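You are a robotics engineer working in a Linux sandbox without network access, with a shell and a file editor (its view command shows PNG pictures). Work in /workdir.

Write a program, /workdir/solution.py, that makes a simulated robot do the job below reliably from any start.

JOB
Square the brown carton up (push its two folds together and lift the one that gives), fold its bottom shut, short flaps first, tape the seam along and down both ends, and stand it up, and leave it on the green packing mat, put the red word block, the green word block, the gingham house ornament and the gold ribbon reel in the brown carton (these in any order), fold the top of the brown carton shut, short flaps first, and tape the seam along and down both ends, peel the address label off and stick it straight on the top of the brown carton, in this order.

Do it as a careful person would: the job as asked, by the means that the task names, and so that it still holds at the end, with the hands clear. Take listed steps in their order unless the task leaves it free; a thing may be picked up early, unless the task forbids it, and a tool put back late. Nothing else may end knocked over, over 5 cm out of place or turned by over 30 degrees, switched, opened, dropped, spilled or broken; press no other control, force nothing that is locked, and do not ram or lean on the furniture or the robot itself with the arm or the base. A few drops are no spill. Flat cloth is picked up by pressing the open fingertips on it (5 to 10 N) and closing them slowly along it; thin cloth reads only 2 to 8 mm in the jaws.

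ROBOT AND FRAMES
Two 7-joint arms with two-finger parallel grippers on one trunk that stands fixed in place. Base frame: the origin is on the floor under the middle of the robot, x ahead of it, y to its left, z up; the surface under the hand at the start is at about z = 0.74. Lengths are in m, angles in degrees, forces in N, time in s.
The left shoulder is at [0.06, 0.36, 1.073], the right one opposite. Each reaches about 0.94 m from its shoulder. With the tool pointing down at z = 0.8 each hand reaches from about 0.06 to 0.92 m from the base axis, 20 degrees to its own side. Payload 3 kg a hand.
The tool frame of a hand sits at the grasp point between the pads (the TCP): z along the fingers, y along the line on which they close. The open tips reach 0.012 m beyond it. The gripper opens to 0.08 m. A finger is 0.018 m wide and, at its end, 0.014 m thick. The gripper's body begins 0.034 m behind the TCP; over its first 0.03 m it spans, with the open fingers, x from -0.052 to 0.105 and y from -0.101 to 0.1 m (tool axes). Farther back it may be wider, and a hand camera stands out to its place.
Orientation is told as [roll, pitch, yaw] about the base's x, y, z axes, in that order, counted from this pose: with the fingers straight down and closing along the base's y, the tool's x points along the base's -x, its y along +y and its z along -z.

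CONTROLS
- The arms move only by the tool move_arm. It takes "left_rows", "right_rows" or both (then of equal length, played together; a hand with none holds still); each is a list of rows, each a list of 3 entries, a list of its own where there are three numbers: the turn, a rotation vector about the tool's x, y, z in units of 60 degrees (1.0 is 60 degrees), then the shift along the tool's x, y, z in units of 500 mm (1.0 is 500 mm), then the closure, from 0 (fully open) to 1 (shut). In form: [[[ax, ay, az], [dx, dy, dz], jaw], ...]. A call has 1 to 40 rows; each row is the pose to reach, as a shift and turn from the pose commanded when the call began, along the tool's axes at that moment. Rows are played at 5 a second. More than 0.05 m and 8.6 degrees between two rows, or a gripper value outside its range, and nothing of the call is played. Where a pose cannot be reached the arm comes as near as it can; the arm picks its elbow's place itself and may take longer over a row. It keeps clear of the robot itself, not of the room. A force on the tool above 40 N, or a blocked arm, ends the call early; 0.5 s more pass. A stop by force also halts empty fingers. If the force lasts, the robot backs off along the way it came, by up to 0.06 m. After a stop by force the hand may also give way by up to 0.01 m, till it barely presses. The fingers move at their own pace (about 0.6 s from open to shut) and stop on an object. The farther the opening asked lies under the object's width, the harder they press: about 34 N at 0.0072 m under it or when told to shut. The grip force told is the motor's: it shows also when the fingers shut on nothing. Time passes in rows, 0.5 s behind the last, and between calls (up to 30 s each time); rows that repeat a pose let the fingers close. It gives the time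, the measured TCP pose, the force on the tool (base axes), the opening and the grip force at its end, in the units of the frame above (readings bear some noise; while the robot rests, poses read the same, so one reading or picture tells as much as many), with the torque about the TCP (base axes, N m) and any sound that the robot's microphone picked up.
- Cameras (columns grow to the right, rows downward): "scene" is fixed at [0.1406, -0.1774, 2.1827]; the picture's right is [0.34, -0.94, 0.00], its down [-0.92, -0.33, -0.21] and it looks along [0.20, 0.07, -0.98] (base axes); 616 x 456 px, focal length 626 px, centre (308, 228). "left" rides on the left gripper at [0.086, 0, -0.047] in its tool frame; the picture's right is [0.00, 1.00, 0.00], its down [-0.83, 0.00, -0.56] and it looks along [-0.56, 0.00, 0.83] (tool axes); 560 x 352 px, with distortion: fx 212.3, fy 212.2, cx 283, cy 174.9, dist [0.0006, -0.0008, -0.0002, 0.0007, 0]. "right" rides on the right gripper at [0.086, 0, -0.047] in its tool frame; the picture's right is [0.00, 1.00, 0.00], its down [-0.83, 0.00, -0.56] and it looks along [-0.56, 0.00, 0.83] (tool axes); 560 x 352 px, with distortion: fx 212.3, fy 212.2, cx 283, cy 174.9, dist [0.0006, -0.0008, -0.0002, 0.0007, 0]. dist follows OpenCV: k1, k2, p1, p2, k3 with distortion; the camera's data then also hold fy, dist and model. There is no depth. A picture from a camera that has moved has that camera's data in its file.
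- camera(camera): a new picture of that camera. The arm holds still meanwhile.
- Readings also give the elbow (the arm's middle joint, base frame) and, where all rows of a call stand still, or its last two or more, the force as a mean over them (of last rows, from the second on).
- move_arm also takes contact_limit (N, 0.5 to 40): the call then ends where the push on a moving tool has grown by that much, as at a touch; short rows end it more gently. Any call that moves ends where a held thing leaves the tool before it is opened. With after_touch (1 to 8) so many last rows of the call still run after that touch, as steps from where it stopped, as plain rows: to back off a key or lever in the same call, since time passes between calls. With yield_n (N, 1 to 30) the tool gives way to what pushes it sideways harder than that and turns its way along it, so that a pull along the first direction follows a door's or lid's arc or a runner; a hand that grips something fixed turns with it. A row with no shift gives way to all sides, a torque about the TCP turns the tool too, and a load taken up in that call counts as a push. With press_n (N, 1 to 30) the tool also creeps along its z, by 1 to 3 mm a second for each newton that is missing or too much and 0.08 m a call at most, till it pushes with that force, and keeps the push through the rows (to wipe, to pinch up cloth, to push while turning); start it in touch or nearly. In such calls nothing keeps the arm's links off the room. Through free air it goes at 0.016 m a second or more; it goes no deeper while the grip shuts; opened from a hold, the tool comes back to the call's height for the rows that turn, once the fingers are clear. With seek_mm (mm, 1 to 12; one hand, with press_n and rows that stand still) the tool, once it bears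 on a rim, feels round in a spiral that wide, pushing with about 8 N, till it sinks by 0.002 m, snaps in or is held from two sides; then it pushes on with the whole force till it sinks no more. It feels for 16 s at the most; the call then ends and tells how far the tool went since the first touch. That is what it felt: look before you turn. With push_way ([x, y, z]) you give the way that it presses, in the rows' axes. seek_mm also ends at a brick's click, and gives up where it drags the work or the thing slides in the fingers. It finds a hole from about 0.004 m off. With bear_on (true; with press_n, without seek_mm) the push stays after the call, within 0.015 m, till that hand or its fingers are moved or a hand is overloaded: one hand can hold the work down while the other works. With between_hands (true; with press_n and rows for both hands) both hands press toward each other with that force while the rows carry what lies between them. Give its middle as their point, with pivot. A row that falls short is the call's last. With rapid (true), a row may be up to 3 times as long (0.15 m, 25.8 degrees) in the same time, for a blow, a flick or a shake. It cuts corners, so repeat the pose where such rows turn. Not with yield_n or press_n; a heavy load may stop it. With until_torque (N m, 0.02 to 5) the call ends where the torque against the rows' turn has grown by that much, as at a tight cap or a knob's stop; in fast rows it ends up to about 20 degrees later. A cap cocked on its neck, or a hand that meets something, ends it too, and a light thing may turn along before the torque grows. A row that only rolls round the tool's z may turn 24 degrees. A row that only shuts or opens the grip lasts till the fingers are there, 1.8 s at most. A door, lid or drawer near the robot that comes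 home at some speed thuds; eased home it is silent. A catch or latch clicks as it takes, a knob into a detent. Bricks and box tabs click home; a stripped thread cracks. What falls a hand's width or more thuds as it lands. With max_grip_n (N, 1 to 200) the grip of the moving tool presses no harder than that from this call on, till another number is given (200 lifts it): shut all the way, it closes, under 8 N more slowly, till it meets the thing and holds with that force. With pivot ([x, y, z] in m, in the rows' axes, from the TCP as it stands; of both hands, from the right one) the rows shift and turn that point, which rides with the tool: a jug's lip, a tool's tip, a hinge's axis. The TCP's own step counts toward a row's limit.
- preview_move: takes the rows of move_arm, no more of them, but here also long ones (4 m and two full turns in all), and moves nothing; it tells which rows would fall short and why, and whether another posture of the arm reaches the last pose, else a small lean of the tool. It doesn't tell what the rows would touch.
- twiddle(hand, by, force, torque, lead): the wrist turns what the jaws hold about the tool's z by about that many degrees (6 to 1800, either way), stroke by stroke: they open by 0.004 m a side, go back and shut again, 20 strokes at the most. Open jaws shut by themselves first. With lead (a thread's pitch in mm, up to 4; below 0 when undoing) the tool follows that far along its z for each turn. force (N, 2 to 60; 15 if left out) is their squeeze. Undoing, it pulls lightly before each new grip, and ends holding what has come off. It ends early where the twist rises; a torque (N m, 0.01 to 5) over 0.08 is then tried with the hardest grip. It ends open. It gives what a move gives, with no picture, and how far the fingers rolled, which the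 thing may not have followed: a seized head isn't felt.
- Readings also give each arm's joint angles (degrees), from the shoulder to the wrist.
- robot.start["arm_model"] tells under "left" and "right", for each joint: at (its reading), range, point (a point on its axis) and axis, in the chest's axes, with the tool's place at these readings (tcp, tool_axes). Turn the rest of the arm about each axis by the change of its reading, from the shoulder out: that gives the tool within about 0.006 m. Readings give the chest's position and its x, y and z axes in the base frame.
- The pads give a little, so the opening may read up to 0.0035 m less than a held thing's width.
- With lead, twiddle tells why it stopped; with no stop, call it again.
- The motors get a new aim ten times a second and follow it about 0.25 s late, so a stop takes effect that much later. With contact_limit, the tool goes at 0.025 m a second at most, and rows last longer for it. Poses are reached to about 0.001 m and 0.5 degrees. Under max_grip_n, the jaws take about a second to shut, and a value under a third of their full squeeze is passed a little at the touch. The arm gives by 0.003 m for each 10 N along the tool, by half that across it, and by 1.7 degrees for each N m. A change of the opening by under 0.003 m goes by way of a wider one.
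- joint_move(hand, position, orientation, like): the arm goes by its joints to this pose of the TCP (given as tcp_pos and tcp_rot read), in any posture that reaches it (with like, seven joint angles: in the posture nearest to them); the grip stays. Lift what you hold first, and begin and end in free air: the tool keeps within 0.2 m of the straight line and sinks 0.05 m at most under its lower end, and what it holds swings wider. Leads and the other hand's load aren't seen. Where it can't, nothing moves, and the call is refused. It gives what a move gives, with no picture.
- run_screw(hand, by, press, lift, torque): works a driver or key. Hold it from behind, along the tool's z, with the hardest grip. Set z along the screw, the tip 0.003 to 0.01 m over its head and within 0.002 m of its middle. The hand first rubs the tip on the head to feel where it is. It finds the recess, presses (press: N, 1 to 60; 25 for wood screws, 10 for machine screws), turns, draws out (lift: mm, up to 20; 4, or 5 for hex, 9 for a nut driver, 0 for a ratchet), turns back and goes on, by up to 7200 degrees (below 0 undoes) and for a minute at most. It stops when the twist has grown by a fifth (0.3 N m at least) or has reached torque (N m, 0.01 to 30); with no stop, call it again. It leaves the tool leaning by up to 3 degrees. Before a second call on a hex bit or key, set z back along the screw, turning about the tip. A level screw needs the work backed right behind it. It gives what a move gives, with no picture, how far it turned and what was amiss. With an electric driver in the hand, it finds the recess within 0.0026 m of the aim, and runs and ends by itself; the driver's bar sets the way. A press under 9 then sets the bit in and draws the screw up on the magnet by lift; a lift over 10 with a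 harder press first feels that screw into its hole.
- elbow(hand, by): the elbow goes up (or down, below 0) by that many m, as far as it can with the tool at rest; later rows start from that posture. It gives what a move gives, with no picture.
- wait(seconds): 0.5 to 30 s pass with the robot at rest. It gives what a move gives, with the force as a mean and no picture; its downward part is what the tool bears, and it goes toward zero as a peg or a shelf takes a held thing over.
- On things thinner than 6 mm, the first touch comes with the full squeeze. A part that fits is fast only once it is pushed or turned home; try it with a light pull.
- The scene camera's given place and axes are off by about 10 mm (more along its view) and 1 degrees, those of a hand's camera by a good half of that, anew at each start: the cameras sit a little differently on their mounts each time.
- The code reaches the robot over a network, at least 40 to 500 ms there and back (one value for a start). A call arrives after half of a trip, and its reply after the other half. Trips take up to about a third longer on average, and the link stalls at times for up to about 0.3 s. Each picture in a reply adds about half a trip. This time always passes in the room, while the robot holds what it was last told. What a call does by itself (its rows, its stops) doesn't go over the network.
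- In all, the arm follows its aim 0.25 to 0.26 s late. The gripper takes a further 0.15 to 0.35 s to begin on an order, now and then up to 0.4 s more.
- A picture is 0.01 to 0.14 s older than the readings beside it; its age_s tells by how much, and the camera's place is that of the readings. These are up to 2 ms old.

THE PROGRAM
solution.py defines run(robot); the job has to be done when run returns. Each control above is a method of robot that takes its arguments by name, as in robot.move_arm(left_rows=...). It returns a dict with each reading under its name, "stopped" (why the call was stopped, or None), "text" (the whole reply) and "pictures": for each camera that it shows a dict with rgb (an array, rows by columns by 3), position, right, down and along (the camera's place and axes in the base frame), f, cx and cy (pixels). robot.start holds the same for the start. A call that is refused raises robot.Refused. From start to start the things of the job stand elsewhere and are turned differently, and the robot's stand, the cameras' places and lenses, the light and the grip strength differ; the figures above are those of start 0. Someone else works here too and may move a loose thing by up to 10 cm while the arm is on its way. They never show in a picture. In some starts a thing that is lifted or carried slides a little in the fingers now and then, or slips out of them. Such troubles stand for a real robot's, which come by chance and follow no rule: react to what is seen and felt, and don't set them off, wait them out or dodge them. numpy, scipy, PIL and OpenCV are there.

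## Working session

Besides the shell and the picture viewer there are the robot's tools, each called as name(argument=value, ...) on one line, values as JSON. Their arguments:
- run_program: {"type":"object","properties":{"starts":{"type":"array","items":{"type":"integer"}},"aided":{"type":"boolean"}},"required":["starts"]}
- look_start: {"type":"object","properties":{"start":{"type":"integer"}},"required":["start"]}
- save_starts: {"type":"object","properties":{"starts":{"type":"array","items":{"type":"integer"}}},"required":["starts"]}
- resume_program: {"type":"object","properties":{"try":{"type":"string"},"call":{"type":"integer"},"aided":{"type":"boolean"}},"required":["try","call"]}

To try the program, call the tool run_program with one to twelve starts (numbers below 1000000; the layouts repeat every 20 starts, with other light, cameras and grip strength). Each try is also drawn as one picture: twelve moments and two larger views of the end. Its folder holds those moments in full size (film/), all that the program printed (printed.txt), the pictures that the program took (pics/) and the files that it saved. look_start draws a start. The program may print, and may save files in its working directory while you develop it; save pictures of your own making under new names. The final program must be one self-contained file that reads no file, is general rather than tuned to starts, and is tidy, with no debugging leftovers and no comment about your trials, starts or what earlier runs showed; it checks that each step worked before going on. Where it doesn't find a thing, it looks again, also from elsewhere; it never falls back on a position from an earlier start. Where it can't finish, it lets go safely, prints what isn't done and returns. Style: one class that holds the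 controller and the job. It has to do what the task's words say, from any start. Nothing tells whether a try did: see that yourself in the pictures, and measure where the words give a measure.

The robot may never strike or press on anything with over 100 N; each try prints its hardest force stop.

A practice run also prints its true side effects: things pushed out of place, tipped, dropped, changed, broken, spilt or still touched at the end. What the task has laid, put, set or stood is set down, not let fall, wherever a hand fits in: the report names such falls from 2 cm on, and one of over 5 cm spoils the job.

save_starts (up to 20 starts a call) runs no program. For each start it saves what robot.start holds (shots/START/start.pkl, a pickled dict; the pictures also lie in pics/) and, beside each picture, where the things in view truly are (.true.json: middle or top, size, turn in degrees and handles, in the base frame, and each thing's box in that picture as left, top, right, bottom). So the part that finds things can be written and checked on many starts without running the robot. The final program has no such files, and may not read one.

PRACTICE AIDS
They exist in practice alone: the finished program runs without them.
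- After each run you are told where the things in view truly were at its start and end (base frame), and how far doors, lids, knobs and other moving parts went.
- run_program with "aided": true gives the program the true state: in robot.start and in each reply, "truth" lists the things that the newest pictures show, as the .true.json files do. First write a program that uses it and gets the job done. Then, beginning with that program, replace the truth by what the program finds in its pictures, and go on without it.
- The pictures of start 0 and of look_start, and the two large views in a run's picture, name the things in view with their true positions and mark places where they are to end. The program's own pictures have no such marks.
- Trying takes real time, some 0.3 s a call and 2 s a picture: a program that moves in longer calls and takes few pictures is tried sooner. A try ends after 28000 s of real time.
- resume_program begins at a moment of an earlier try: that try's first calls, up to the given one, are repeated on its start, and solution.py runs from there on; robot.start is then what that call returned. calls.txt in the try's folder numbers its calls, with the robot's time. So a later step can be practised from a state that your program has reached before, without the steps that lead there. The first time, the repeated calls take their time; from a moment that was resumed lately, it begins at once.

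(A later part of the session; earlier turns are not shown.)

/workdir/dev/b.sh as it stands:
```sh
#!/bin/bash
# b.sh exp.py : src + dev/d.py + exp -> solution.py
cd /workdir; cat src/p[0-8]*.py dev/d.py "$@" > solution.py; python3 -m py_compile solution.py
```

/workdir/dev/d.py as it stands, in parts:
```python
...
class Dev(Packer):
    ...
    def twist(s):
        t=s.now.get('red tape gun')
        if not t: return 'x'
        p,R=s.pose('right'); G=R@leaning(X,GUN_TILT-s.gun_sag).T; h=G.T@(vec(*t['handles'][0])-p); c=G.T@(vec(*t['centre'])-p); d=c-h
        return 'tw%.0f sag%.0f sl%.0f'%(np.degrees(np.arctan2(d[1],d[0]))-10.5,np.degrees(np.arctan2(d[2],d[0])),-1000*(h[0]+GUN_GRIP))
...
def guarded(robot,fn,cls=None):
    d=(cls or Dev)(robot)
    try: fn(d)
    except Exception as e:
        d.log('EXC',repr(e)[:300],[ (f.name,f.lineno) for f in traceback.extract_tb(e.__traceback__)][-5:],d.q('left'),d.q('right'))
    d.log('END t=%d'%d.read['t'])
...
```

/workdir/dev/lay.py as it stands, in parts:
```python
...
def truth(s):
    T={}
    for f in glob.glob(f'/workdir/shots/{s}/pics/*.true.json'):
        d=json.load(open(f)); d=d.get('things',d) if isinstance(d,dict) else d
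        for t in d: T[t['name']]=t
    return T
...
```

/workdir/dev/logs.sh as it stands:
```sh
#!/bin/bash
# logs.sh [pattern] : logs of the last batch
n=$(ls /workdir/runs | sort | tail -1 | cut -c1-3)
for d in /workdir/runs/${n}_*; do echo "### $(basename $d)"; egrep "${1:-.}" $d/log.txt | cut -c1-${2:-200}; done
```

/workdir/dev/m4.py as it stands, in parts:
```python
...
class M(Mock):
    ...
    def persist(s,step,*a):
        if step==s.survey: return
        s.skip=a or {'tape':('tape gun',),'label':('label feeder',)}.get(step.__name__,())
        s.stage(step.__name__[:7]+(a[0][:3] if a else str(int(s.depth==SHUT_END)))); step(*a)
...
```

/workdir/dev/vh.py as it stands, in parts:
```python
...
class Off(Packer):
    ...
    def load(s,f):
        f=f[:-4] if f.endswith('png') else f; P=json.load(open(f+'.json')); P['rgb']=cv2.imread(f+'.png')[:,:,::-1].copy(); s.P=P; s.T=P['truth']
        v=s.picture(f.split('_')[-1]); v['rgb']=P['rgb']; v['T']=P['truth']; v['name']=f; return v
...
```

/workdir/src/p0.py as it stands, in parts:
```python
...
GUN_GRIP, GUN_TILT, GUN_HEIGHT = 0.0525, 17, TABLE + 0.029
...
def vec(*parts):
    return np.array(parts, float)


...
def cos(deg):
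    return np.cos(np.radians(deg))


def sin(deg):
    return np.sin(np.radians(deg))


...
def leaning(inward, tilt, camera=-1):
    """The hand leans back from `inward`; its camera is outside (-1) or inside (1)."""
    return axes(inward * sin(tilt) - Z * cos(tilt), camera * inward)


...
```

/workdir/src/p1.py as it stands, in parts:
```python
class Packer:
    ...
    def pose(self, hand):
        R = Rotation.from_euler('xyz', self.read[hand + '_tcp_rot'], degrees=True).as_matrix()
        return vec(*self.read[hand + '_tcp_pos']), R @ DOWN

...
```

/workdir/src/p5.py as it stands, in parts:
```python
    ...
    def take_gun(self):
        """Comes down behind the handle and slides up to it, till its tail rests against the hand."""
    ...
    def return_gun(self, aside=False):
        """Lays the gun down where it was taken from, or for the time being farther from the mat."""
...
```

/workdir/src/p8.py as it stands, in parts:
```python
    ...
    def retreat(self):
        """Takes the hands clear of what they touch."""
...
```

View /workdir/view/b.png

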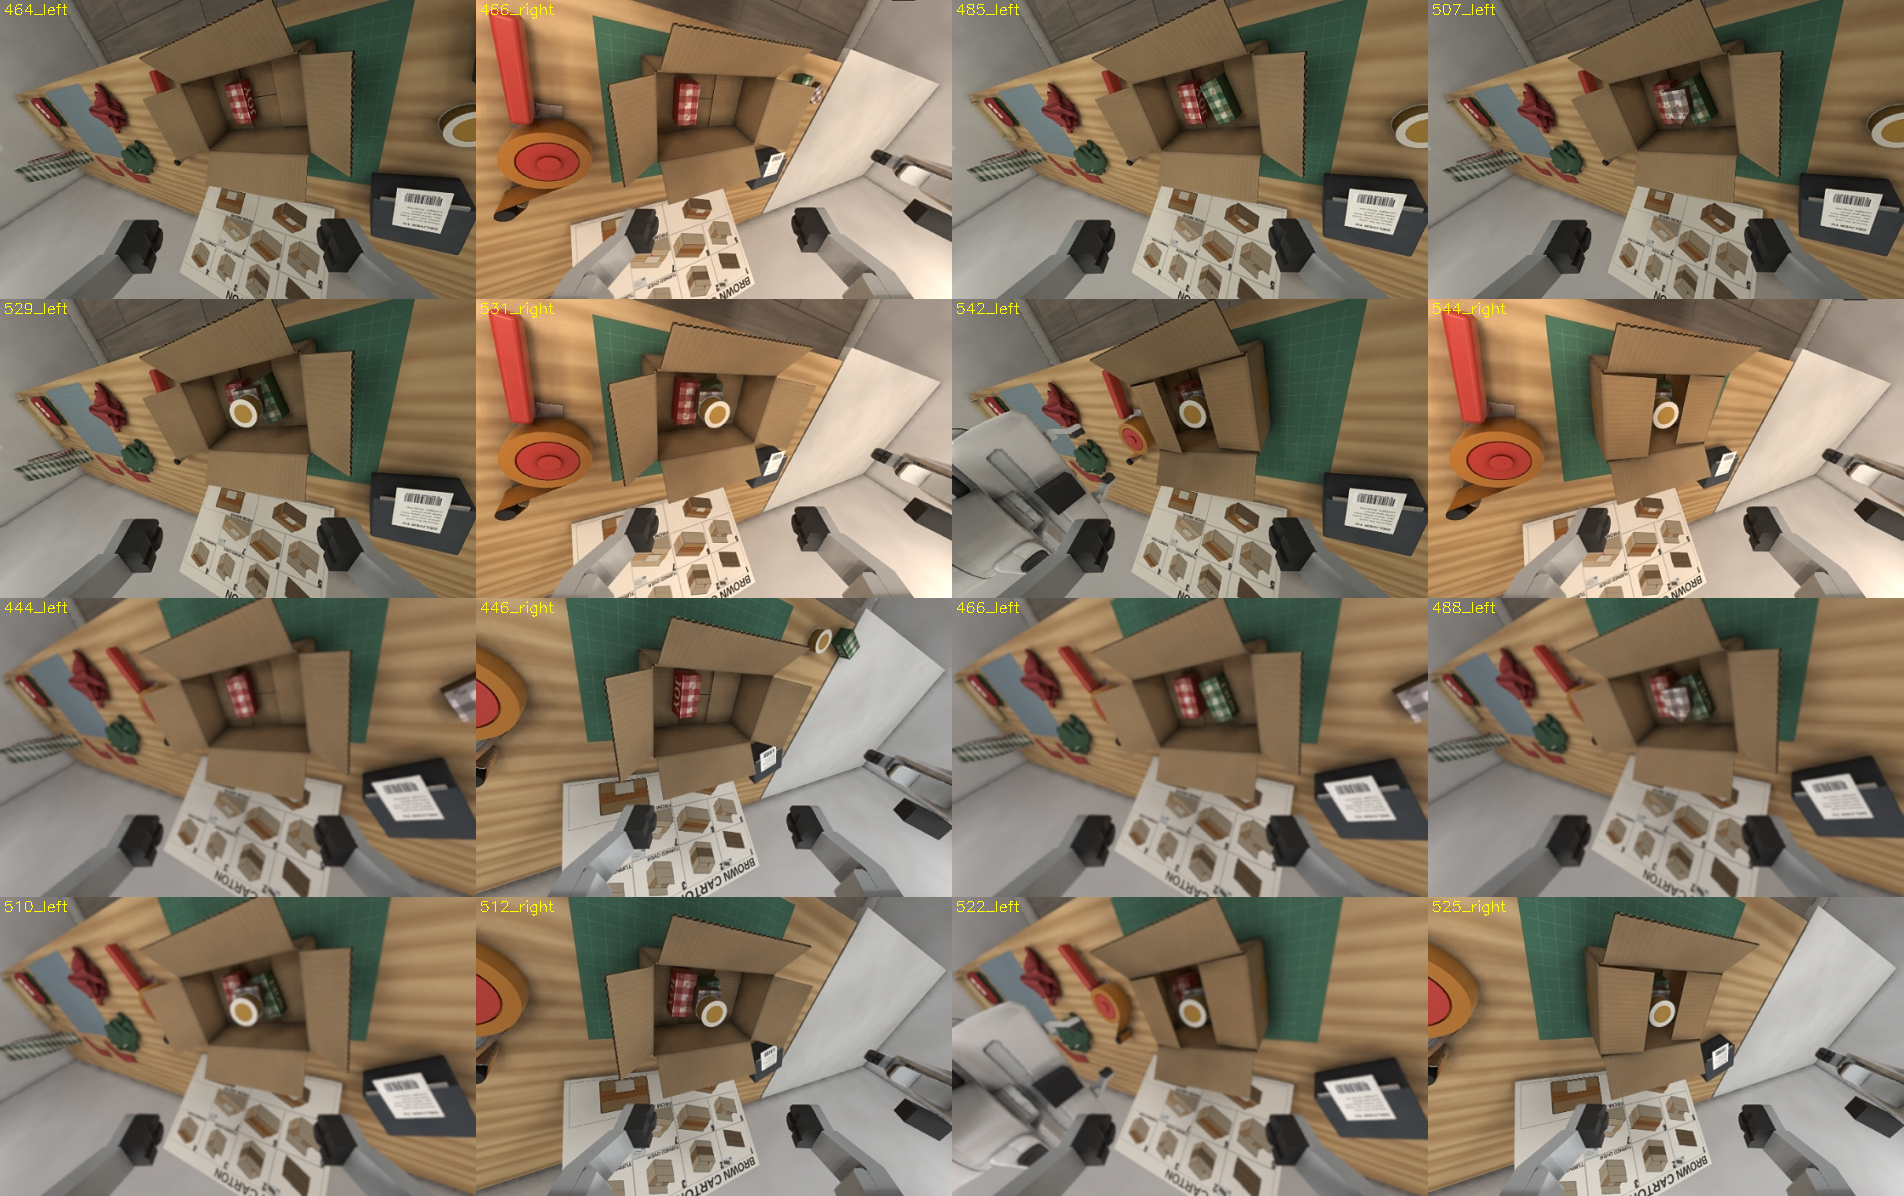

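```bash
cd /workdir; cat > dev/t3.py <<'E'
import json,glob,re,sys,numpy as np
for r in sorted(glob.glob('/workdir/runs/07[189]_*')+glob.glob('/workdir/runs/083_*')):
    log=open(r+'/log.txt').read(); out=[]
    T={d['n']:d['truth'] for d in map(json.loads,open(r+'/truth.jsonl'))}
    for m in re.finditer(r'#(\d+)   carton [\d. ]+\[([-\d.]+),([-\d.]+)\] (-?\d+) moved.*\n#\d+ == (pack (?:green|ging|gold)|fold_shut)',log):
        n=int(m[1]); c=np.array([float(m[2]),float(m[3])]); y=float(m[4]); u=np.array([np.cos(np.radians(y)),np.sin(np.radians(y))])
        s=''
        for k in ('red word block','green word block'):
            t=[t for i in range(n-3,n+1) for t in T.get(i,[]) if t['name']==k]
            if t and np.linalg.norm(np.array(t[-1]['centre'][:2])-c)<0.1: t=t[-1]; s+='%s%+d/y%d/t%d '%(k[0],(np.array(t['centre'][:2])-c)@u*1000,(t['yaw']-y+180)%180-90,t['tilt'])
        if s: out.append(s)
    print(r[-12:],'| '.join(out))
E
python3 dev/t3.py; ls dev | tr '\n' ' '
cat > dev/ya.py <<'E'
class G(Aided):
    verbose=False
    def call(d,c,**a):
        r=super().call(c,**a)
        if d.verbose and c!='camera' and (d.jaw['right']==1 or a.get('max_grip_n')):
            t=d.now.get('red tape gun'); p,R=d.pose('right'); G=R@leaning(X,GUN_TILT).T
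            d.log('  z%.3f'%(p[2]-GUN_HEIGHT),'w%.1f'%(r['right_grip_width']*1000),'f%.0f'%r['right_grip_force'],d.twist(),t and (G.T@(vec(*t['handles'][0])-p)*1000).round(1),r['right_contact_force'],r['right_ft_torque'])
        return r
def job(d):
    d.persist(d.survey); d.verbose=True
    for k in range(5):
        try:
            d.take_gun(); d.return_gun(aside=k%2==0)
        except Trouble as e: d.log('TROUBLE',e); d.retreat()
def run(robot): guarded(robot,job,G)
E
dev/b.sh dev/ya.py
```

```text
071_start121 
071_start130 r+31/y-1/t9 | r+31/y0/t10 g-28/y12/t6 | r+31/y0/t9 g-28/y12/t6 | r+31/y0/t9 g-28/y12/t6 
071_start131 r+31/y-2/t9 | r+31/y-1/t9 g-27/y11/t6 | r+31/y-1/t9 g-27/y11/t6 | r+32/y0/t9 g-26/y12/t6 
071_start138 r+31/y0/t9 | r+42/y1/t0 g-24/y13/t6 
078_start138 
078_start208 r+31/y-1/t9 | r+30/y-1/t9 g-28/y10/t7 | r+30/y-1/t9 g-29/y10/t7 | r+30/y-1/t9 g-28/y10/t7 
078_start213 
078_start216 r+36/y-1/t0 | r+36/y-2/t0 g-25/y12/t6 | r+36/y-2/t0 g-25/y12/t6 | r+36/y-2/t1 g-25/y12/t6 
079_start202 r+30/y-1/t9 | r+29/y1/t9 g-27/y13/t6 | r+29/y0/t9 g-27/y12/t6 | r+29/y0/t9 g-27/y12/t6 
079_start204 
079_start206 r+30/y-2/t9 | r+30/y-1/t9 g-27/y10/t7 | r+30/y-1/t9 g-27/y10/t7 
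079_start213 r+30/y0/t9 | r+30/y-1/t9 g-27/y10/t6 | r+30/y0/t9 g-27/y11/t6 | r+30/y0/t9 g-27/y11/t6 
083_start223 r+28/y1/t8 | r+29/y1/t8 g-28/y11/t6 | r+29/y1/t8 g-28/y11/t6 | r+29/y1/t8 g-28/y11/t6 
083_start224 r+32/y-1/t9 | r+31/y1/t9 g-30/y13/t6 | r+30/y0/t9 g-30/y12/t6 | r+30/y1/t9 g-30/y13/t6 
083_start232 r+31/y-1/t10 | r+31/y1/t10 g-29/y12/t6 | r+31/y1/t10 g-29/y12/t6 | r+31/y1/t10 g-29/y12/t6 
083_start237 r+36/y-1/t0 | r+38/y-3/t0 g-25/y14/t6 | r+38/y-3/t1 g-25/y14/t6 | r+38/y-3/t1 g-25/y14/t6 
b.sh base0.py core.py curves.pkl d.py e1.py e10.py e2.py e3.py e4.py e5.py e6.py e7.py e8.py e9.py ed.py k1.py k2.py k3.py k4.py k5.py k6.py k7.py k8.py k9.py kin.py lab.py last.sh lay.py lay2.py lay3.py lib.py logs.sh m m1.py m2.py m3.py m4.py m5.py m6.py m7.py m8.py m9.py mk.sh mock.py mont.py pin.py q1.py q2.py q3.py res.py rp.py s1.py s121.txt s2.py s3.py t1.py t2.py t3.py tail.py tr.py v0.py v1.py v10.py v11.py v12.py v13.py v2.py v3.py v4.py v5.py v6.py v9.py vh.py vt.py x0.py x1.py x2.py x3.py x4.py x5.py y1.py y2.py y3.py y4.py y5.py y6.py y7.py y8.py y9.py ya.py yr.py 
```

run_program(starts=[309,319,208], aided=true)

```text
start 309: the program ran to its end; ended at 254 s after 110 calls; force stops 0; side effects: none; picture: runs/085_start309/film.png
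truly, at the start (base frame, m): brown carton middle [0.625, -0.002, 0.742], turned -91.0 degrees; green packing mat top [0.516, -0.085, 0.74], turned -90.0 degrees; red word block middle [0.438, 0.134, 0.758], turned -152.0 degrees; brown carton inside top [0.58, -0.002, 0.818], turned -91.0 degrees; green word block middle [0.446, 0.38, 0.758], turned 58.0 degrees; gingham house ornament middle [0.552, 0.314, 0.751], turned -9.0 degrees; gold ribbon reel middle [0.391, 0.261, 0.754], turned -7.0 degrees; address label middle [0.693, 0.223, 0.815], turned -82.0 degrees; brown carton front bottom flap middle [0.536, -0.001, 0.742], turned to 0.0 degrees (shut 90.0, open 0.0); brown carton left bottom flap middle [0.54, 0.034, 0.748], turned to 0.0 degrees (shut 90.0, open 0.0); brown carton back bottom flap middle [0.534, -0.151, 0.751], turned to 0.0 degrees (shut 90.0, open 0.0); label feeder middle [0.731, 0.228, 0.777], turned -82.0 degrees; brown carton left wall middle [0.625, 0.033, 0.748], turned to 2.0 degrees (shut 90.0, open 0.0); brown carton back wall middle [0.623, -0.152, 0.751], turned to 178.0 degrees (shut 90.0, open 0.0); red tape gun middle [0.521, -0.325, 0.769], turned 3.0 degrees; brown carton left top flap middle [0.71, 0.032, 0.748], turned to 0.0 degrees (shut 90.0, open 0.0)
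truly, at the end (base frame, m): green packing mat top [0.516, -0.085, 0.74], turned -90.0 degrees; red word block middle [0.438, 0.134, 0.758], turned -152.0 degrees; brown carton inside top [0.58, -0.002, 0.818], turned -91.0 degrees; green word block middle [0.446, 0.38, 0.758], turned 58.0 degrees; gingham house ornament middle [0.552, 0.314, 0.751], turned -9.0 degrees; gold ribbon reel middle [0.391, 0.261, 0.754], turned -7.0 degrees; address label middle [0.693, 0.223, 0.815], turned -82.0 degrees; red tape gun middle [0.515, -0.433, 0.769], turned 3.0 degrees; red t-shirt middle [0.476, -0.763, 0.762], its own corners (two of the hem, then the upper outer ends) [[0.532, -0.717, 0.756], [0.529, -0.749, 0.741], [0.473, -0.734, 0.741], [0.53, -0.866, 0.741]], the middle of its top edge [0.442, -0.779, 0.744], 23% lying open; brown carton right bottom flap middle [0.537, -0.186, 0.744], turned to -0.0 degrees (shut 90.0, open 0.0); brown carton right wall middle [0.622, -0.188, 0.744], turned to 2.0 degrees (shut 90.0, open 0.0); brown carton back bottom flap middle [0.534, -0.151, 0.751], turned to 0.0 degrees (shut 90.0, open 0.0); green t-shirt middle [0.721, -0.777, 0.762], its own corners (two of the hem, then the upper outer ends) [[0.665, -0.823, 0.756], [0.668, -0.791, 0.741], [0.724, -0.806, 0.741], [0.667, -0.674, 0.741]], the middle of its top edge [0.755, -0.761, 0.744], 23% lying open; label feeder middle [0.731, 0.228, 0.777], turned -82.0 degrees; brown carton back wall middle [0.623, -0.152, 0.751], turned to 178.0 degrees (shut 90.0, open 0.0)
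truly, parts that move: brown carton front bottom flap turns from 90 (shut) to 0 (open) degrees: 0 at the start, 0 to 0 on the way, 0 at the end; brown carton left bottom flap turns from 90 (shut) to 0 (open) degrees: 0 at the start, 0 to 0 on the way, 0 at the end; brown carton back bottom flap turns from 90 (shut) to 0 (open) degrees: 0 at the start, 0 to 0 on the way, 0 at the end; brown carton left wall turns from 90 (shut) to 0 (open) degrees: 2 at the start, 2 to 2 on the way, 2 at the end; brown carton back wall turns from 90 (shut) to 0 (open) degrees: 178 at the start, 178 to 178 on the way, 178 at the end; brown carton left top flap turns from 90 (shut) to 0 (open) degrees: 0 at the start, 0 to 0 on the way, 0 at the end; brown carton front top flap turns from 90 (shut) to 0 (open) degrees: 0 at the start, 0 to 0 on the way, 0 at the end; brown carton back top flap turns from 90 (shut) to 0 (open) degrees: 0 at the start, 0 to 0 on the way, 0 at the end

start 319: the program ran to its end; ended at 245 s after 106 calls; force stops 0; side effects: none; picture: runs/085_start319/film.png
truly, at the start (base frame, m): brown carton middle [0.515, -0.099, 0.742], turned -90.0 degrees; green packing mat top [0.566, -0.185, 0.74], turned -90.0 degrees; red word block middle [0.718, 0.228, 0.758], turned -135.0 degrees; brown carton inside top [0.47, -0.099, 0.818], turned -90.0 degrees; green word block middle [0.472, 0.102, 0.758], turned -170.0 degrees; gingham house ornament middle [0.482, 0.201, 0.751], turned -34.0 degrees; gold ribbon reel middle [0.574, 0.1, 0.754], turned 13.0 degrees; address label middle [0.696, 0.065, 0.815], turned -85.0 degrees; brown carton back wall middle [0.516, -0.249, 0.751], turned to 178.0 degrees (shut 90.0, open 0.0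); brown carton back top flap middle [0.605, -0.248, 0.751], turned to 0.0 degrees (shut 90.0, open 0.0); brown carton back bottom flap middle [0.427, -0.249, 0.751], turned to 0.0 degrees (shut 90.0, open 0.0); red tape gun middle [0.574, -0.469, 0.769], turned -8.0 degrees; brown carton front top flap middle [0.604, -0.098, 0.742], turned to 0.0 degrees (shut 90.0, open 0.0); label feeder middle [0.733, 0.069, 0.777], turned -85.0 degrees; brown carton left top flap middle [0.6, -0.063, 0.748], turned to 0.0 degrees (shut 90.0, open 0.0); brown carton left wall middle [0.515, -0.064, 0.748], turned to 2.0 degrees (shut 90.0, open 0.0)
truly, at the end (base frame, m): green packing mat top [0.566, -0.185, 0.74], turned -90.0 degrees; red word block middle [0.718, 0.228, 0.758], turned -135.0 degrees; brown carton inside top [0.47, -0.099, 0.818], turned -90.0 degrees; green word block middle [0.472, 0.102, 0.758], turned -170.0 degrees; gingham house ornament middle [0.482, 0.201, 0.751], turned -34.0 degrees; gold ribbon reel middle [0.574, 0.1, 0.754], turned 13.0 degrees; address label middle [0.696, 0.065, 0.815], turned -85.0 degrees; red tape gun middle [0.568, -0.55, 0.769], turned -7.0 degrees; red t-shirt middle [0.526, -0.863, 0.762], its own corners (two of the hem, then the upper outer ends) [[0.582, -0.817, 0.756], [0.579, -0.849, 0.741], [0.523, -0.834, 0.741], [0.58, -0.966, 0.741]], the middle of its top edge [0.492, -0.879, 0.744], 23% lying open; brown carton right wall middle [0.516, -0.284, 0.744], turned to 2.0 degrees (shut 90.0, open 0.0); brown carton right top flap middle [0.601, -0.283, 0.744], turned to -0.0 degrees (shut 90.0, open 0.0); green t-shirt middle [0.771, -0.877, 0.762], its own corners (two of the hem, then the upper outer ends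) [[0.715, -0.923, 0.756], [0.718, -0.891, 0.741], [0.774, -0.906, 0.741], [0.717, -0.774, 0.741]], the middle of its top edge [0.805, -0.861, 0.744], 23% lying open; brown carton back wall middle [0.516, -0.249, 0.751], turned to 178.0 degrees (shut 90.0, open 0.0); brown carton back top flap middle [0.605, -0.248, 0.751], turned to 0.0 degrees (shut 90.0, open 0.0); brown carton back bottom flap middle [0.427, -0.249, 0.751], turned to 0.0 degrees (shut 90.0, open 0.0); brown carton left bottom flap middle [0.43, -0.064, 0.748], turned to 0.0 degrees (shut 90.0, open 0.0)
truly, parts that move: brown carton back wall turns from 90 (shut) to 0 (open) degrees: 178 at the start, 178 to 178 on the way, 178 at the end; brown carton back top flap turns from 90 (shut) to 0 (open) degrees: 0 at the start, 0 to 0 on the way, 0 at the end; brown carton back bottom flap turns from 90 (shut) to 0 (open) degrees: 0 at the start, 0 to 0 on the way, 0 at the end; brown carton front top flap turns from 90 (shut) to 0 (open) degrees: 0 at the start, 0 to 0 on the way, 0 at the end; brown carton left top flap turns from 90 (shut) to 0 (open) degrees: 0 at the start, 0 to 0 on the way, 0 at the end; brown carton left wall turns from 90 (shut) to 0 (open) degrees: 2 at the start, 2 to 2 on the way, 2 at the end; brown carton front bottom flap turns from 90 (shut) to 0 (open) degrees: 0 at the start, 0 to 0 on the way, 0 at the end; brown carton left bottom flap turns from 90 (shut) to 0 (open) degrees: 0 at the start, 0 to 0 on the way, 0 at the end

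start 208: the program ran to its end; ended at 264 s after 110 calls; force stops 0; side effects: none; picture: runs/085_start208/film.png
truly, at the start (base frame, m): brown carton middle [0.505, -0.078, 0.742], turned -66.0 degrees; green packing mat top [0.516, -0.085, 0.74], turned -90.0 degrees; red word block middle [0.397, 0.192, 0.758], turned 143.0 degrees; green word block middle [0.397, 0.37, 0.758], turned 133.0 degrees; gingham house ornament middle [0.5, 0.166, 0.751], turned 4.0 degrees; gold ribbon reel middle [0.507, 0.303, 0.754], turned -47.0 degrees; address label middle [0.702, 0.217, 0.815], turned -126.0 degrees; brown carton back top flap middle [0.647, -0.18, 0.751], turned to 0.0 degrees (shut 90.0, open 0.0); brown carton back wall middle [0.565, -0.215, 0.751], turned to 178.0 degrees (shut 90.0, open 0.0); label feeder middle [0.733, 0.195, 0.777], turned -126.0 degrees; brown carton front top flap middle [0.586, -0.042, 0.742], turned to 0.0 degrees (shut 90.0, open 0.0); brown carton left top flap middle [0.568, -0.012, 0.748], turned to 0.0 degrees (shut 90.0, open 0.0); brown carton left wall middle [0.491, -0.046, 0.748], turned to 2.0 degrees (shut 90.0, open 0.0); brown carton back bottom flap middle [0.484, -0.251, 0.751], turned to 0.0 degrees (shut 90.0, open 0.0); brown carton front bottom flap middle [0.424, -0.114, 0.742], turned to 0.0 degrees (shut 90.0, open 0.0); brown carton left bottom flap middle [0.413, -0.08, 0.748], turned to 0.0 degrees (shut 90.0, open 0.0)
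truly, at the end (base frame, m): brown carton middle [0.504, -0.076, 0.742], turned -67.0 degrees; green packing mat top [0.516, -0.085, 0.74], turned -90.0 degrees; red word block middle [0.397, 0.192, 0.758], turned 143.0 degrees; brown carton inside top [0.463, -0.093, 0.818], turned -67.0 degrees; green word block middle [0.397, 0.37, 0.758], turned 133.0 degrees; gingham house ornament middle [0.5, 0.166, 0.751], turned 4.0 degrees; gold ribbon reel middle [0.507, 0.303, 0.754], turned -47.0 degrees; address label middle [0.702, 0.217, 0.815], turned -126.0 degrees; red tape gun middle [0.598, -0.417, 0.769], turned 22.0 degrees; brown carton right bottom flap middle [0.5, -0.279, 0.744], turned to -0.0 degrees (shut 90.0, open 0.0); brown carton right wall middle [0.578, -0.246, 0.744], turned to 2.0 degrees (shut 90.0, open 0.0); brown carton back bottom flap middle [0.482, -0.249, 0.751], turned to 0.0 degrees (shut 90.0, open 0.0); red t-shirt middle [0.477, -0.762, 0.762], its own corners (two of the hem, then the upper outer ends) [[0.533, -0.717, 0.756], [0.53, -0.748, 0.741], [0.473, -0.734, 0.741], [0.53, -0.866, 0.741]], the middle of its top edge [0.442, -0.778, 0.744], 23% lying open; brown carton back wall middle [0.564, -0.213, 0.751], turned to 178.0 degrees (shut 90.0, open 0.0); brown carton right top flap middle [0.656, -0.212, 0.744], turned to -0.0 degrees (shut 90.0, open 0.0); green t-shirt middle [0.721, -0.777, 0.762], its own corners (two of the hem, then the upper outer ends) [[0.665, -0.823, 0.756], [0.668, -0.791, 0.741], [0.724, -0.806, 0.741], [0.667, -0.674, 0.741]], the middle of its top edge [0.756, -0.761, 0.744], 23% lying open
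truly, parts that move: brown carton back top flap turns from 90 (shut) to 0 (open) degrees: 0 at the start, 0 to 0 on the way, 0 at the end; brown carton back wall turns from 90 (shut) to 0 (open) degrees: 178 at the start, 178 to 178 on the way, 178 at the end; brown carton front top flap turns from 90 (shut) to 0 (open) degrees: 0 at the start, 0 to 0 on the way, 0 at the end; brown carton left top flap turns from 90 (shut) to 0 (open) degrees: 0 at the start, 0 to 0 on the way, 0 at the end; brown carton left wall turns from 90 (shut) to 0 (open) degrees: 2 at the start, 2 to 2 on the way, 2 at the end; brown carton back bottom flap turns from 90 (shut) to 0 (open) degrees: 0 at the start, 0 to 0 on the way, 0 at the end; brown carton front bottom flap turns from 90 (shut) to 0 (open) degrees: 0 at the start, 0 to 0 on the way, 0 at the end; brown carton left bottom flap turns from 90 (shut) to 0 (open) degrees: 0 at the start, 0 to 0 on the way, 0 at the end
```

```bash
cd /workdir; dev/logs.sh "  z|TROUBLE|EXC| ! " 110
```

```text
### 085_start208
#24   z-0.000 w22.0 f20 tw-0 sag-0 sl4 [-56.1,-0.4,0.4] [0.8, -0.1, 0.2] [-0.03, 0.05, -0.06]
#25   z0.160 w22.0 f20 tw-0 sag-1 sl3 [-55.4,-0.1,1.5] [0.9, -0.2, -3.9] [-0.12, 0.22, 0.01]
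#26   z0.329 w22.0 f20 tw-0 sag-1 sl4 [-56.1,0.4,1.1] [0.5, -0.3, -4.2] [-0.16, 0.21, 0.0]
#27   z0.330 w22.0 f20 tw-1 sag-1 sl4 [-56.3,0.7,0.9] [-0.2, 0.5, -3.4] [-0.22, 0.21, -0.01]
#28   z0.329 w22.0 f21 tw0 sag-1 sl4 [-56.3,-0.4,1.8] [-0.4, -0.3, -4.2] [-0.14, 0.16, 0.01]
#29   z0.160 w22.0 f20 tw-0 sag-1 sl4 [-56.1,0.4,1.2] [0.2, 0.5, -3.7] [-0.21, 0.23, 0.0]
#30   z0.029 w22.0 f20 tw0 sag-1 sl4 [-56.3,0.,1.5] [0.0, -0.4, -4.4] [-0.23, 0.16, 0.0]
#31   z0.001 w22.0 f20 tw0 sag-1 sl3 [-55.6,-0.1,1.] [-0.1, -0.2, -2.2] [-0.1, -0.16, 0.03]
#32   z0.000 w55.7 f0 tw0 sag-0 sl2 [-54.8,-0.1,0.1] [0.5, 0.8, 0.0] [0.01, -0.02, 0.02]
#43   z-0.000 w21.9 f20 tw0 sag0 sl4 [-56.2,-0.4,0.2] [0.7, 0.1, 0.8] [-0.09, 0.17, -0.07]
#44   z0.160 w21.9 f20 tw0 sag-1 sl4 [-56.3,-0.,1.3] [0.2, -0.1, -3.6] [-0.22, 0.23, 0.0]
#45   z0.329 w21.9 f19 tw0 sag-1 sl4 [-56.3,-0.4,0.9] [0.3, 0.0, -4.2] [-0.18, 0.22, 0.05]
#46   z0.330 w21.9 f20 tw0 sag-1 sl4 [-56.,-0.2,1.7] [0.1, -1.1, -4.5] [-0.11, 0.19, -0.01]
#47   z0.330 w21.9 f20 tw-1 sag-1 sl4 [-56.5,0.3,1.4] [0.0, -0.1, -4.0] [-0.18, 0.2, -0.01]
#48   z0.159 w21.9 f20 tw-0 sag-1 sl4 [-56.6,-0.3,0.9] [-0.2, 1.3, -3.3] [-0.18, 0.2, -0.01]
#49   z0.029 w21.9 f20 tw0 sag-1 sl3 [-56.,-0.,1.5] [-0.4, -0.2, -3.6] [-0.14, 0.21, -0.03]
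#50   z0.001 w21.9 f20 tw-0 sag-1 sl4 [-56.3,0.1,0.9] [-0.8, -0.7, -2.2] [-0.11, -0.07, -0.05]
#51   z-0.000 w55.9 f0 tw-0 sag-0 sl3 [-55.9,0.1,0.3] [0.0, 0.2, -0.5] [0.04, -0.03, 0.0]
#62   z0.000 w22.0 f20 tw0 sag-0 sl4 [-56.8,0.1,-0.] [1.1, 0.1, 1.0] [0.05, 0.09, -0.01]
#63   z0.160 w22.0 f20 tw-0 sag-1 sl5 [-57.1,0.,0.6] [0.2, -0.5, -4.7] [-0.15, 0.23, 0.01]
#64   z0.330 w22.0 f20 tw-0 sag-1 sl5 [-57.1,0.4,1.] [-0.4, 0.1, -4.5] [-0.14, 0.22, 0.0]
#65   z0.332 w22.0 f20 tw-0 sag-1 sl4 [-56.7,0.3,0.6] [-0.2, -0.9, -3.9] [-0.14, 0.22, -0.04]
#66   z0.331 w22.0 f20 tw0 sag-1 sl4 [-56.7,-0.4,1.1] [-0.4, -0.1, -3.9] [-0.19, 0.2, -0.01]
#67   z0.159 w22.0 f20 tw-0 sag-1 sl4 [-56.7,0.3,0.6] [0.5, -0.7, -4.2] [-0.15, 0.21, 0.02]
#68   z0.030 w22.0 f20 tw-0 sag-1 sl4 [-56.9,0.4,1.] [0.2, 0.4, -3.5] [-0.19, 0.22, -0.03]
#69   z0.002 w22.0 f20 tw-0 sag-1 sl5 [-57.1,-0.,1.1] [0.5, -0.3, -1.8] [-0.09, -0.11, -0.02]
#70   z-0.001 w55.9 f0 tw-0 sag0 sl4 [-56.7,0.2,0.6] [0.4, -0.6, 1.4] [0.01, -0.02, 0.0]
#81   z0.001 w22.0 f20 tw-0 sag0 sl3 [-56.,0.8,-1.] [0.4, -0.8, -0.4] [-0.06, 0.12, -0.02]
#82   z0.159 w22.0 f20 tw0 sag-2 sl3 [-55.8,-0.5,0.6] [0.2, 0.3, -5.2] [-0.15, 0.19, -0.02]
#83   z0.329 w22.0 f20 tw0 sag-2 sl3 [-55.7,-0.5,0.5] [0.7, -0.4, -4.8] [-0.19, 0.22, 0.01]
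#84   z0.330 w22.0 f20 tw0 sag-2 sl4 [-56.5,-0.2,1.] [-0.2, -0.5, -3.9] [-0.21, 0.17, -0.01]
#85   z0.330 w22.0 f20 tw-0 sag-1 sl4 [-56.,0.3,0.3] [-0.7, 0.3, -4.0] [-0.17, 0.25, -0.01]
#86   z0.160 w22.0 f20 tw-0 sag-2 sl3 [-55.7,0.6,0.9] [0.1, -0.7, -3.6] [-0.2, 0.21, -0.04]
#87   z0.030 w22.0 f20 tw0 sag-1 sl4 [-56.5,-0.,0.3] [0.2, -0.4, -3.6] [-0.18, 0.21, 0.02]
#88   z0.001 w22.0 f19 tw0 sag-1 sl4 [-56.2,-0.2,-0.1] [-0.4, 0.9, -2.9] [-0.08, -0.22, 0.03]
#89   z-0.001 w55.7 f0 tw-0 sag-0 sl3 [-55.6,-0.6,0.6] [-0.5, -0.1, -0.4] [0.04, -0.01, 0.03]
#100   z0.000 w21.9 f20 tw-0 sag-0 sl4 [-56.1,0.1,0.2] [1.5, -1.7, -0.4] [0.03, -0.21, -0.17]
#101   z0.160 w21.9 f19 tw-0 sag-1 sl3 [-55.1,0.,1.4] [0.4, -0.5, -4.5] [-0.19, 0.2, 0.03]
#102   z0.330 w21.9 f20 tw-0 sag-1 sl3 [-55.8,0.5,0.8] [0.4, 0.6, -4.1] [-0.18, 0.21, -0.02]
#103   z0.332 w21.9 f20 tw0 sag-1 sl3 [-56.,-0.4,1.3] [0.4, 0.4, -3.2] [-0.24, 0.18, -0.02]
#104   z0.330 w21.9 f19 tw0 sag-1 sl4 [-56.3,-0.,1.6] [-1.3, -0.3, -4.7] [-0.19, 0.22, 0.02]
#105   z0.160 w21.9 f20 tw0 sag-2 sl3 [-55.5,-0.3,1.7] [0.7, -0.6, -3.6] [-0.17, 0.23, 0.01]
#106   z0.029 w21.9 f20 tw0 sag-1 sl3 [-55.9,-0.4,1.2] [0.3, 0.4, -3.7] [-0.2, 0.18, 0.03]
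#107   z0.000 w21.9 f20 tw0 sag-1 sl4 [-56.2,-0.3,1.5] [0.7, 0.2, -2.6] [-0.11, -0.11, -0.09]
#108   z0.000 w56.1 f0 tw0 sag-1 sl3 [-56.,-0.2,0.4] [0.1, 0.1, -0.3] [0.01, -0.03, -0.02]
### 085_start309
#24   z-0.001 w21.7 f36 tw-0 sag0 sl1 [-53.4,0.2,0.8] [1.1, -0.5, 1.5] [0.1, 0.22, -0.06]
#25   z0.160 w21.7 f36 tw0 sag-0 sl-0 [-52.5,-0.2,0.6] [-0.6, 0.3, -3.5] [-0.12, 0.27, 0.0]
#26   z0.330 w21.7 f36 tw-1 sag-0 sl1 [-53.2,0.5,0.6] [-0.7, 0.3, -4.8] [-0.07, 0.26, -0.01]
#27   z0.328 w21.7 f36 tw1 sag-0 sl0 [-52.7,-0.4,0.5] [0.3, -0.4, -4.5] [-0.14, 0.24, 0.0]
#28   z0.330 w21.7 f36 tw-0 sag-0 sl1 [-53.4,0.2,1.3] [0.2, 1.0, -4.1] [-0.15, 0.27, -0.03]
#29   z0.160 w21.7 f36 tw-0 sag-0 sl1 [-53.2,0.6,1.4] [-0.5, -0.1, -3.7] [-0.07, 0.26, -0.01]
#30   z0.029 w21.7 f36 tw0 sag-1 sl0 [-52.9,-0.4,1.6] [-0.5, 0.7, -4.0] [-0.08, 0.25, 0.04]
#31   z0.000 w21.7 f35 tw-0 sag-1 sl0 [-52.8,0.2,1.8] [-0.5, 0.2, -3.7] [-0.08, 0.25, 0.02]
#32   z-0.000 w55.9 f0 tw-0 sag-0 sl1 [-53.3,-0.8,0.3] [-0.7, -0.3, -0.6] [-0.01, -0.01, -0.02]
#43   z-0.000 w21.7 f36 tw-0 sag0 sl2 [-54.9,0.6,0.2] [-1.5, -0.4, 1.6] [0.1, 0.18, 0.02]
#44   z0.160 w21.7 f36 tw0 sag-0 sl2 [-54.9,-0.,0.7] [-0.3, -0.1, -3.7] [-0.08, 0.21, 0.0]
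#45   z0.330 w21.7 f36 tw0 sag-0 sl2 [-54.8,0.1,0.4] [0.3, 0.1, -5.3] [-0.06, 0.27, 0.03]
#46   z0.331 w21.7 f36 tw0 sag-0 sl2 [-54.8,-0.,0.1] [-0.3, -0.3, -3.9] [-0.05, 0.25, 0.0]
#47   z0.330 w21.7 f36 tw0 sag0 sl2 [-54.7,-0.6,-0.2] [-0.2, 0.3, -4.0] [-0.08, 0.25, 0.0]
#48   z0.159 w21.7 f36 tw0 sag-1 sl2 [-54.1,-0.2,0.9] [-0.7, -0.5, -4.2] [-0.11, 0.25, -0.02]
#49   z0.030 w21.7 f35 tw0 sag-1 sl2 [-54.8,-0.3,0.5] [0.2, -0.5, -3.8] [-0.07, 0.27, 0.0]
#50   z0.001 w21.7 f36 tw-0 sag-0 sl2 [-54.7,0.4,0.6] [0.7, 0.3, -3.6] [-0.1, 0.27, -0.01]
#51   z0.000 w55.9 f0 tw0 sag-0 sl2 [-54.5,-0.2,-0.1] [1.0, 0.6, -0.3] [-0.01, 0.01, -0.01]
#62   z0.000 w21.7 f36 tw0 sag0 sl2 [-54.2,-0.6,-0.4] [-0.7, -0.8, 1.8] [0.1, 0.26, 0.01]
#63   z0.160 w21.7 f36 tw-0 sag0 sl1 [-53.4,0.,-0.2] [-0.2, 1.1, -4.6] [-0.12, 0.3, 0.01]
#64   z0.330 w21.7 f36 tw0 sag0 sl1 [-53.5,-0.3,-0.7] [-0.3, -0.7, -4.3] [-0.12, 0.25, -0.01]
#65   z0.329 w21.7 f36 tw-0 sag0 sl1 [-53.3,0.5,0.] [-1.2, 0.3, -4.7] [-0.1, 0.26, -0.05]
#66   z0.330 w21.7 f36 tw0 sag-0 sl1 [-53.6,-0.3,0.3] [0.5, -0.9, -4.2] [-0.13, 0.29, -0.01]
#67   z0.160 w21.7 f36 tw0 sag0 sl2 [-54.1,-0.4,-0.3] [-0.3, -0.1, -3.2] [-0.13, 0.24, -0.01]
#68   z0.030 w21.7 f36 tw-0 sag-0 sl1 [-53.7,0.3,0.2] [0.9, 0.0, -3.8] [-0.07, 0.28, 0.01]
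#69   z0.001 w21.7 f36 tw0 sag-0 sl1 [-53.8,-0.2,0.] [-1.2, 0.4, -1.1] [-0.17, -0.44, 0.08]
#70   z0.000 w55.7 f0 tw0 sag0 sl0 [-52.9,-1.4,-0.3] [0.3, -0.1, 0.3] [-0.01, -0.04, -0.03]
#81   z0.000 w21.7 f36 tw-0 sag0 sl1 [-53.4,-0.,-0.1] [1.1, -0.1, 0.4] [0.0, 0.0, -0.03]
#82   z0.159 w21.7 f35 tw-0 sag-0 sl1 [-53.9,-0.2,-0.] [0.5, -0.2, -4.9] [-0.09, 0.28, 0.01]
#83   z0.329 w21.7 f36 tw-0 sag-0 sl1 [-53.7,0.3,-0.3] [0.9, 0.0, -4.0] [-0.09, 0.26, 0.03]
#84   z0.330 w21.7 f36 tw0 sag-0 sl1 [-53.7,0.1,0.5] [-1.0, -1.2, -3.2] [-0.09, 0.25, 0.03]
#85   z0.330 w21.7 f36 tw0 sag0 sl2 [-54.2,0.2,0.2] [0.2, -0.1, -3.9] [-0.05, 0.24, -0.06]
#86   z0.159 w21.7 f36 tw0 sag-1 sl2 [-54.2,0.1,0.7] [-0.6, 0.1, -3.6] [-0.12, 0.23, 0.01]
#87   z0.030 w21.7 f36 tw0 sag-1 sl2 [-54.,0.3,0.5] [0.5, 0.1, -4.0] [-0.11, 0.29, -0.05]
#88   z0.000 w21.7 f36 tw0 sag-0 sl2 [-54.2,-0.6,0.2] [0.2, -0.5, -3.4] [-0.09, 0.19, 0.01]
#89   z0.000 w55.8 f0 tw0 sag-0 sl2 [-54.3,-0.7,0.2] [0.6, 0.2, -0.2] [0.0, 0.03, -0.01]
#100   z0.000 w21.9 f36 tw-0 sag0 sl2 [-54.2,-0.1,-0.3] [0.7, 0.8, -0.5] [-0.09, 0.27, 0.02]
#101   z0.161 w21.9 f36 tw0 sag-1 sl2 [-54.3,-0.1,0.2] [0.1, 1.0, -4.6] [-0.06, 0.26, 0.01]
#102   z0.330 w21.9 f36 tw-0 sag-1 sl1 [-53.4,0.6,0.2] [1.0, 0.4, -3.6] [-0.11, 0.25, 0.0]
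#103   z0.330 w21.9 f36 tw-0 sag0 sl1 [-53.6,-0.,-0.2] [0.3, 0.0, -3.8] [-0.15, 0.27, 0.01]
#104   z0.330 w21.9 f36 tw-0 sag0 sl1 [-53.4,0.3,-0.7] [-0.2, 0.5, -3.6] [-0.1, 0.25, 0.0]
#105   z0.161 w21.9 f36 tw0 sag-1 sl2 [-54.4,-0.2,0.3] [-0.5, -0.4, -3.8] [-0.12, 0.27, 0.02]
#106   z0.029 w21.9 f36 tw0 sag-1 sl1 [-53.3,-0.2,0.5] [-0.2, -0.3, -5.0] [-0.08, 0.26, 0.05]
#107   z0.001 w21.9 f36 tw0 sag-1 sl1 [-53.8,-0.2,0.4] [-0.2, 1.0, -1.7] [-0.09, -0.04, 0.0]
#108   z-0.000 w55.8 f0 tw-0 sag-0 sl1 [-53.8,-0.,0.4] [-0.6, -0.7, 0.0] [-0.03, 0.01, 0.01]
### 085_start319
#24   z0.000 w22.0 f20 tw-0 sag0 sl2 [-54.2,0.2,-0.1] [-0.2, 0.8, 0.2] [-0.1, -0.12, -0.1]
#25   z0.159 w22.0 f19 tw-0 sag-2 sl2 [-54.4,-0.5,1.5] [0.4, -0.2, -4.3] [-0.08, 0.28, 0.04]
#26   z0.329 w22.0 f20 tw-0 sag-2 sl2 [-54.3,0.4,1.6] [0.5, 0.7, -3.7] [-0.04, 0.3, -0.03]
#27   z0.330 w22.0 f20 tw-0 sag-1 sl1 [-53.9,-0.2,0.9] [-0.6, 0.3, -4.0] [-0.05, 0.27, -0.02]
#28   z0.330 w22.0 f20 tw1 sag-1 sl2 [-54.1,-0.6,0.9] [-0.2, 0.0, -3.8] [-0.03, 0.3, -0.01]
#29   z0.160 w22.0 f20 tw-0 sag-1 sl2 [-54.4,-0.2,0.9] [0.1, 0.0, -3.3] [-0.06, 0.27, -0.01]
#30   z0.030 w22.0 f19 tw0 sag-1 sl1 [-54.,-0.3,1.] [-0.2, 1.2, -4.7] [-0.06, 0.25, -0.03]
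#31   z0.001 w22.0 f20 tw0 sag-1 sl2 [-54.6,-0.5,1.] [0.0, 0.0, -1.9] [-0.16, -0.11, 0.02]
#32   z0.000 w56.5 f0 tw0 sag0 sl1 [-53.,-0.7,-0.4] [0.3, 0.4, -0.8] [0.03, -0.02, -0.02]
#43   z0.001 w21.9 f20 tw-0 sag0 sl2 [-54.9,-0.2,-0.8] [0.4, -0.4, 0.5] [-0.05, -0.12, -0.1]
#44   z0.160 w21.9 f20 tw0 sag-2 sl2 [-55.,0.1,0.9] [-0.6, 0.1, -3.5] [-0.04, 0.27, -0.04]
#45   z0.329 w21.9 f20 tw0 sag-1 sl3 [-55.2,0.1,0.2] [0.8, -0.1, -5.1] [0.0, 0.25, 0.0]
#46   z0.331 w21.9 f20 tw-0 sag-2 sl2 [-54.4,0.5,1.] [-0.1, -0.3, -3.7] [-0.04, 0.27, -0.01]
#47   z0.330 w21.9 f20 tw-0 sag-1 sl3 [-55.1,0.2,0.2] [0.3, 0.7, -4.4] [-0.05, 0.32, 0.02]
#48   z0.160 w21.9 f20 tw0 sag-2 sl2 [-54.5,-0.4,0.9] [-0.2, 0.2, -4.1] [-0.05, 0.27, -0.02]
#49   z0.031 w21.9 f20 tw-0 sag-2 sl2 [-54.8,0.1,0.2] [0.7, 0.7, -4.9] [-0.06, 0.25, 0.01]
#50   z0.001 w21.9 f20 tw-0 sag-1 sl2 [-54.7,-0.1,-0.2] [0.8, -0.4, -1.3] [-0.13, -0.2, -0.06]
#51   z0.000 w56.4 f0 tw-0 sag0 sl2 [-54.8,-0.3,-0.5] [0.0, -0.5, 0.5] [0.02, 0.0, 0.01]
#62   z0.001 w21.9 f20 tw-0 sag-0 sl0 [-52.8,-0.2,-0.9] [-0.1, -0.4, -0.9] [0.04, 0.04, -0.04]
#63  ! heard: thud|stopped in row 23 (right hand): the held thing left the tool; the commanded pose is now the
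#63   z0.160 w0.0 f16 tw5 sag0 sl17 [-69.9,-49.5,-160.5] [-0.2, 0.0, -0.2] [0.02, 0.02, 0.0]
#63 TROUBLE a move was stopped: stopped in row 23 (right hand): the held thing left the tool; the commanded po
#64   z0.160 w0.0 f16 tw5 sag0 sl17 [-70.,-49.6,-160.4] [-0.1, -0.1, 0.1] [0.02, -0.01, 0.01]
#65   z0.160 w48.2 f0 tw5 sag0 sl17 [-70.,-49.6,-160.5] [-0.4, -0.7, -1.0] [0.0, 0.01, -0.01]
#77   z0.000 w22.1 f21 tw-0 sag0 sl1 [-53.2,0.2,-0.3] [0.1, -0.1, 1.7] [0.12, -0.06, -0.11]
#78   z0.160 w22.1 f20 tw-0 sag-1 sl1 [-53.8,-0.3,0.4] [0.6, 0.4, -3.9] [-0.06, 0.26, 0.02]
#79   z0.330 w22.1 f20 tw-0 sag-1 sl1 [-53.4,-0.3,0.5] [-0.1, 0.5, -5.2] [-0.09, 0.24, 0.0]
#80   z0.328 w22.1 f20 tw-1 sag-1 sl1 [-53.9,0.4,0.8] [-1.7, -0.4, -4.0] [-0.02, 0.28, 0.0]
#81   z0.330 w22.1 f20 tw0 sag-1 sl1 [-53.1,-0.4,1.] [-0.3, -0.7, -4.2] [-0.06, 0.24, 0.0]
#82   z0.159 w22.1 f20 tw0 sag-1 sl1 [-53.4,0.4,0.7] [0.2, 0.3, -3.3] [-0.04, 0.28, 0.02]
#83   z0.030 w22.1 f20 tw0 sag-1 sl1 [-53.5,0.,1.3] [0.4, -0.2, -4.4] [-0.04, 0.32, 0.02]
#84   z0.001 w22.1 f19 tw-0 sag-1 sl1 [-53.,0.5,0.6] [2.3, -0.8, -1.6] [-0.05, 0.34, -0.01]
#85   z0.000 w56.0 f0 tw0 sag-0 sl1 [-53.6,0.2,-0.] [0.3, -1.1, 0.0] [0.0, 0.0, 0.0]
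#96   z0.000 w21.9 f20 tw-0 sag0 sl1 [-53.1,0.1,-0.2] [-0.1, 0.0, 1.3] [0.1, 0.05, -0.06]
#97   z0.159 w21.9 f20 tw-0 sag-1 sl1 [-53.6,-0.3,0.8] [0.7, -0.3, -4.6] [-0.05, 0.25, -0.02]
#98   z0.330 w21.9 f20 tw-0 sag-1 sl1 [-53.7,0.2,1.2] [0.0, -0.2, -4.4] [-0.05, 0.27, -0.01]
#99   z0.331 w21.9 f20 tw-0 sag-1 sl1 [-53.8,0.2,1.4] [-0.1, -0.6, -3.0] [-0.09, 0.26, -0.04]
#100   z0.330 w21.9 f20 tw-0 sag-1 sl1 [-53.3,0.7,1.] [-1.0, 0.4, -3.9] [-0.09, 0.27, 0.04]
#101   z0.159 w21.9 f20 tw0 sag-1 sl1 [-53.2,0.4,0.7] [-0.2, 0.2, -4.4] [-0.06, 0.23, 0.01]
#102   z0.031 w21.9 f20 tw-0 sag-1 sl1 [-53.9,-0.2,0.4] [-0.5, -0.4, -3.7] [-0.04, 0.25, -0.01]
#103   z0.001 w21.9 f20 tw0 sag-1 sl0 [-52.8,0.4,0.9] [-0.1, 0.4, -1.8] [-0.17, -0.15, -0.01]
#104   z0.000 w55.9 f0 tw-0 sag0 sl1 [-53.1,0.4,-0.1] [-0.3, -1.0, 0.5] [0.03, -0.02, 0.02]
```

```bash
cd /workdir; python3 - <<'E'
import glob,json,cv2,numpy as np
for r,calls in (('084_start319',(416,437,458,479)),('084_start305',(399,420,441,462)),('084_start315',None)):
    cams=[int(l.split()[0]) for l in open('runs/%s/calls.txt'%r) if l.split()[3]=='camera']
    pics=sorted(glob.glob('runs/%s/pics/*.png'%r))[3:]
    if not calls: continue
    for c in calls:
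        f=pics[cams.index(c)]; P=json.load(open(f[:-4]+'.json')); im=cv2.imread(f).astype(float)
        m=((im[...,2]>1.9*im[...,1])&(im[...,0]>0.75*im[...,1]))[70:170,190:290]
        ys,xs=np.nonzero(m); rays=np.outer((xs+190-P['cx'])/P['f'],P['right'])+np.outer((ys+70-P['cy'])/P['f'],P['down'])+np.array(P['along'])
        e=np.array(P['position']); pts=e+rays*((0.7835-e[2])/rays[:,2:]); print(r,c,f[-13:],len(xs),np.percentile(pts[:,1],[3,50,97]).round(4),e.round(3))
E
```

```text
084_start319 416 466_right.png 463 [-0.2554 -0.2385 -0.2184] [ 0.396 -0.375  1.093]
084_start319 437 487_right.png 443 [-0.2569 -0.2417 -0.2211] [ 0.396 -0.375  1.092]
084_start319 458 509_right.png 418 [-0.2568 -0.2459 -0.2213] [ 0.396 -0.375  1.093]
084_start319 479 531_right.png 421 [-0.256  -0.2454 -0.2214] [ 0.395 -0.375  1.092]
084_start305 399 446_right.png 374 [-0.1819 -0.1663 -0.1414] [ 0.397 -0.298  1.093]
084_start305 420 468_right.png 359 [-0.1923 -0.1791 -0.1535] [ 0.398 -0.3    1.093]
084_start305 441 490_right.png 311 [-0.1917 -0.1803 -0.1543] [ 0.4   -0.301  1.093]
084_start305 462 512_right.png 327 [-0.1913 -0.1794 -0.1542] [ 0.4   -0.3    1.093]
```

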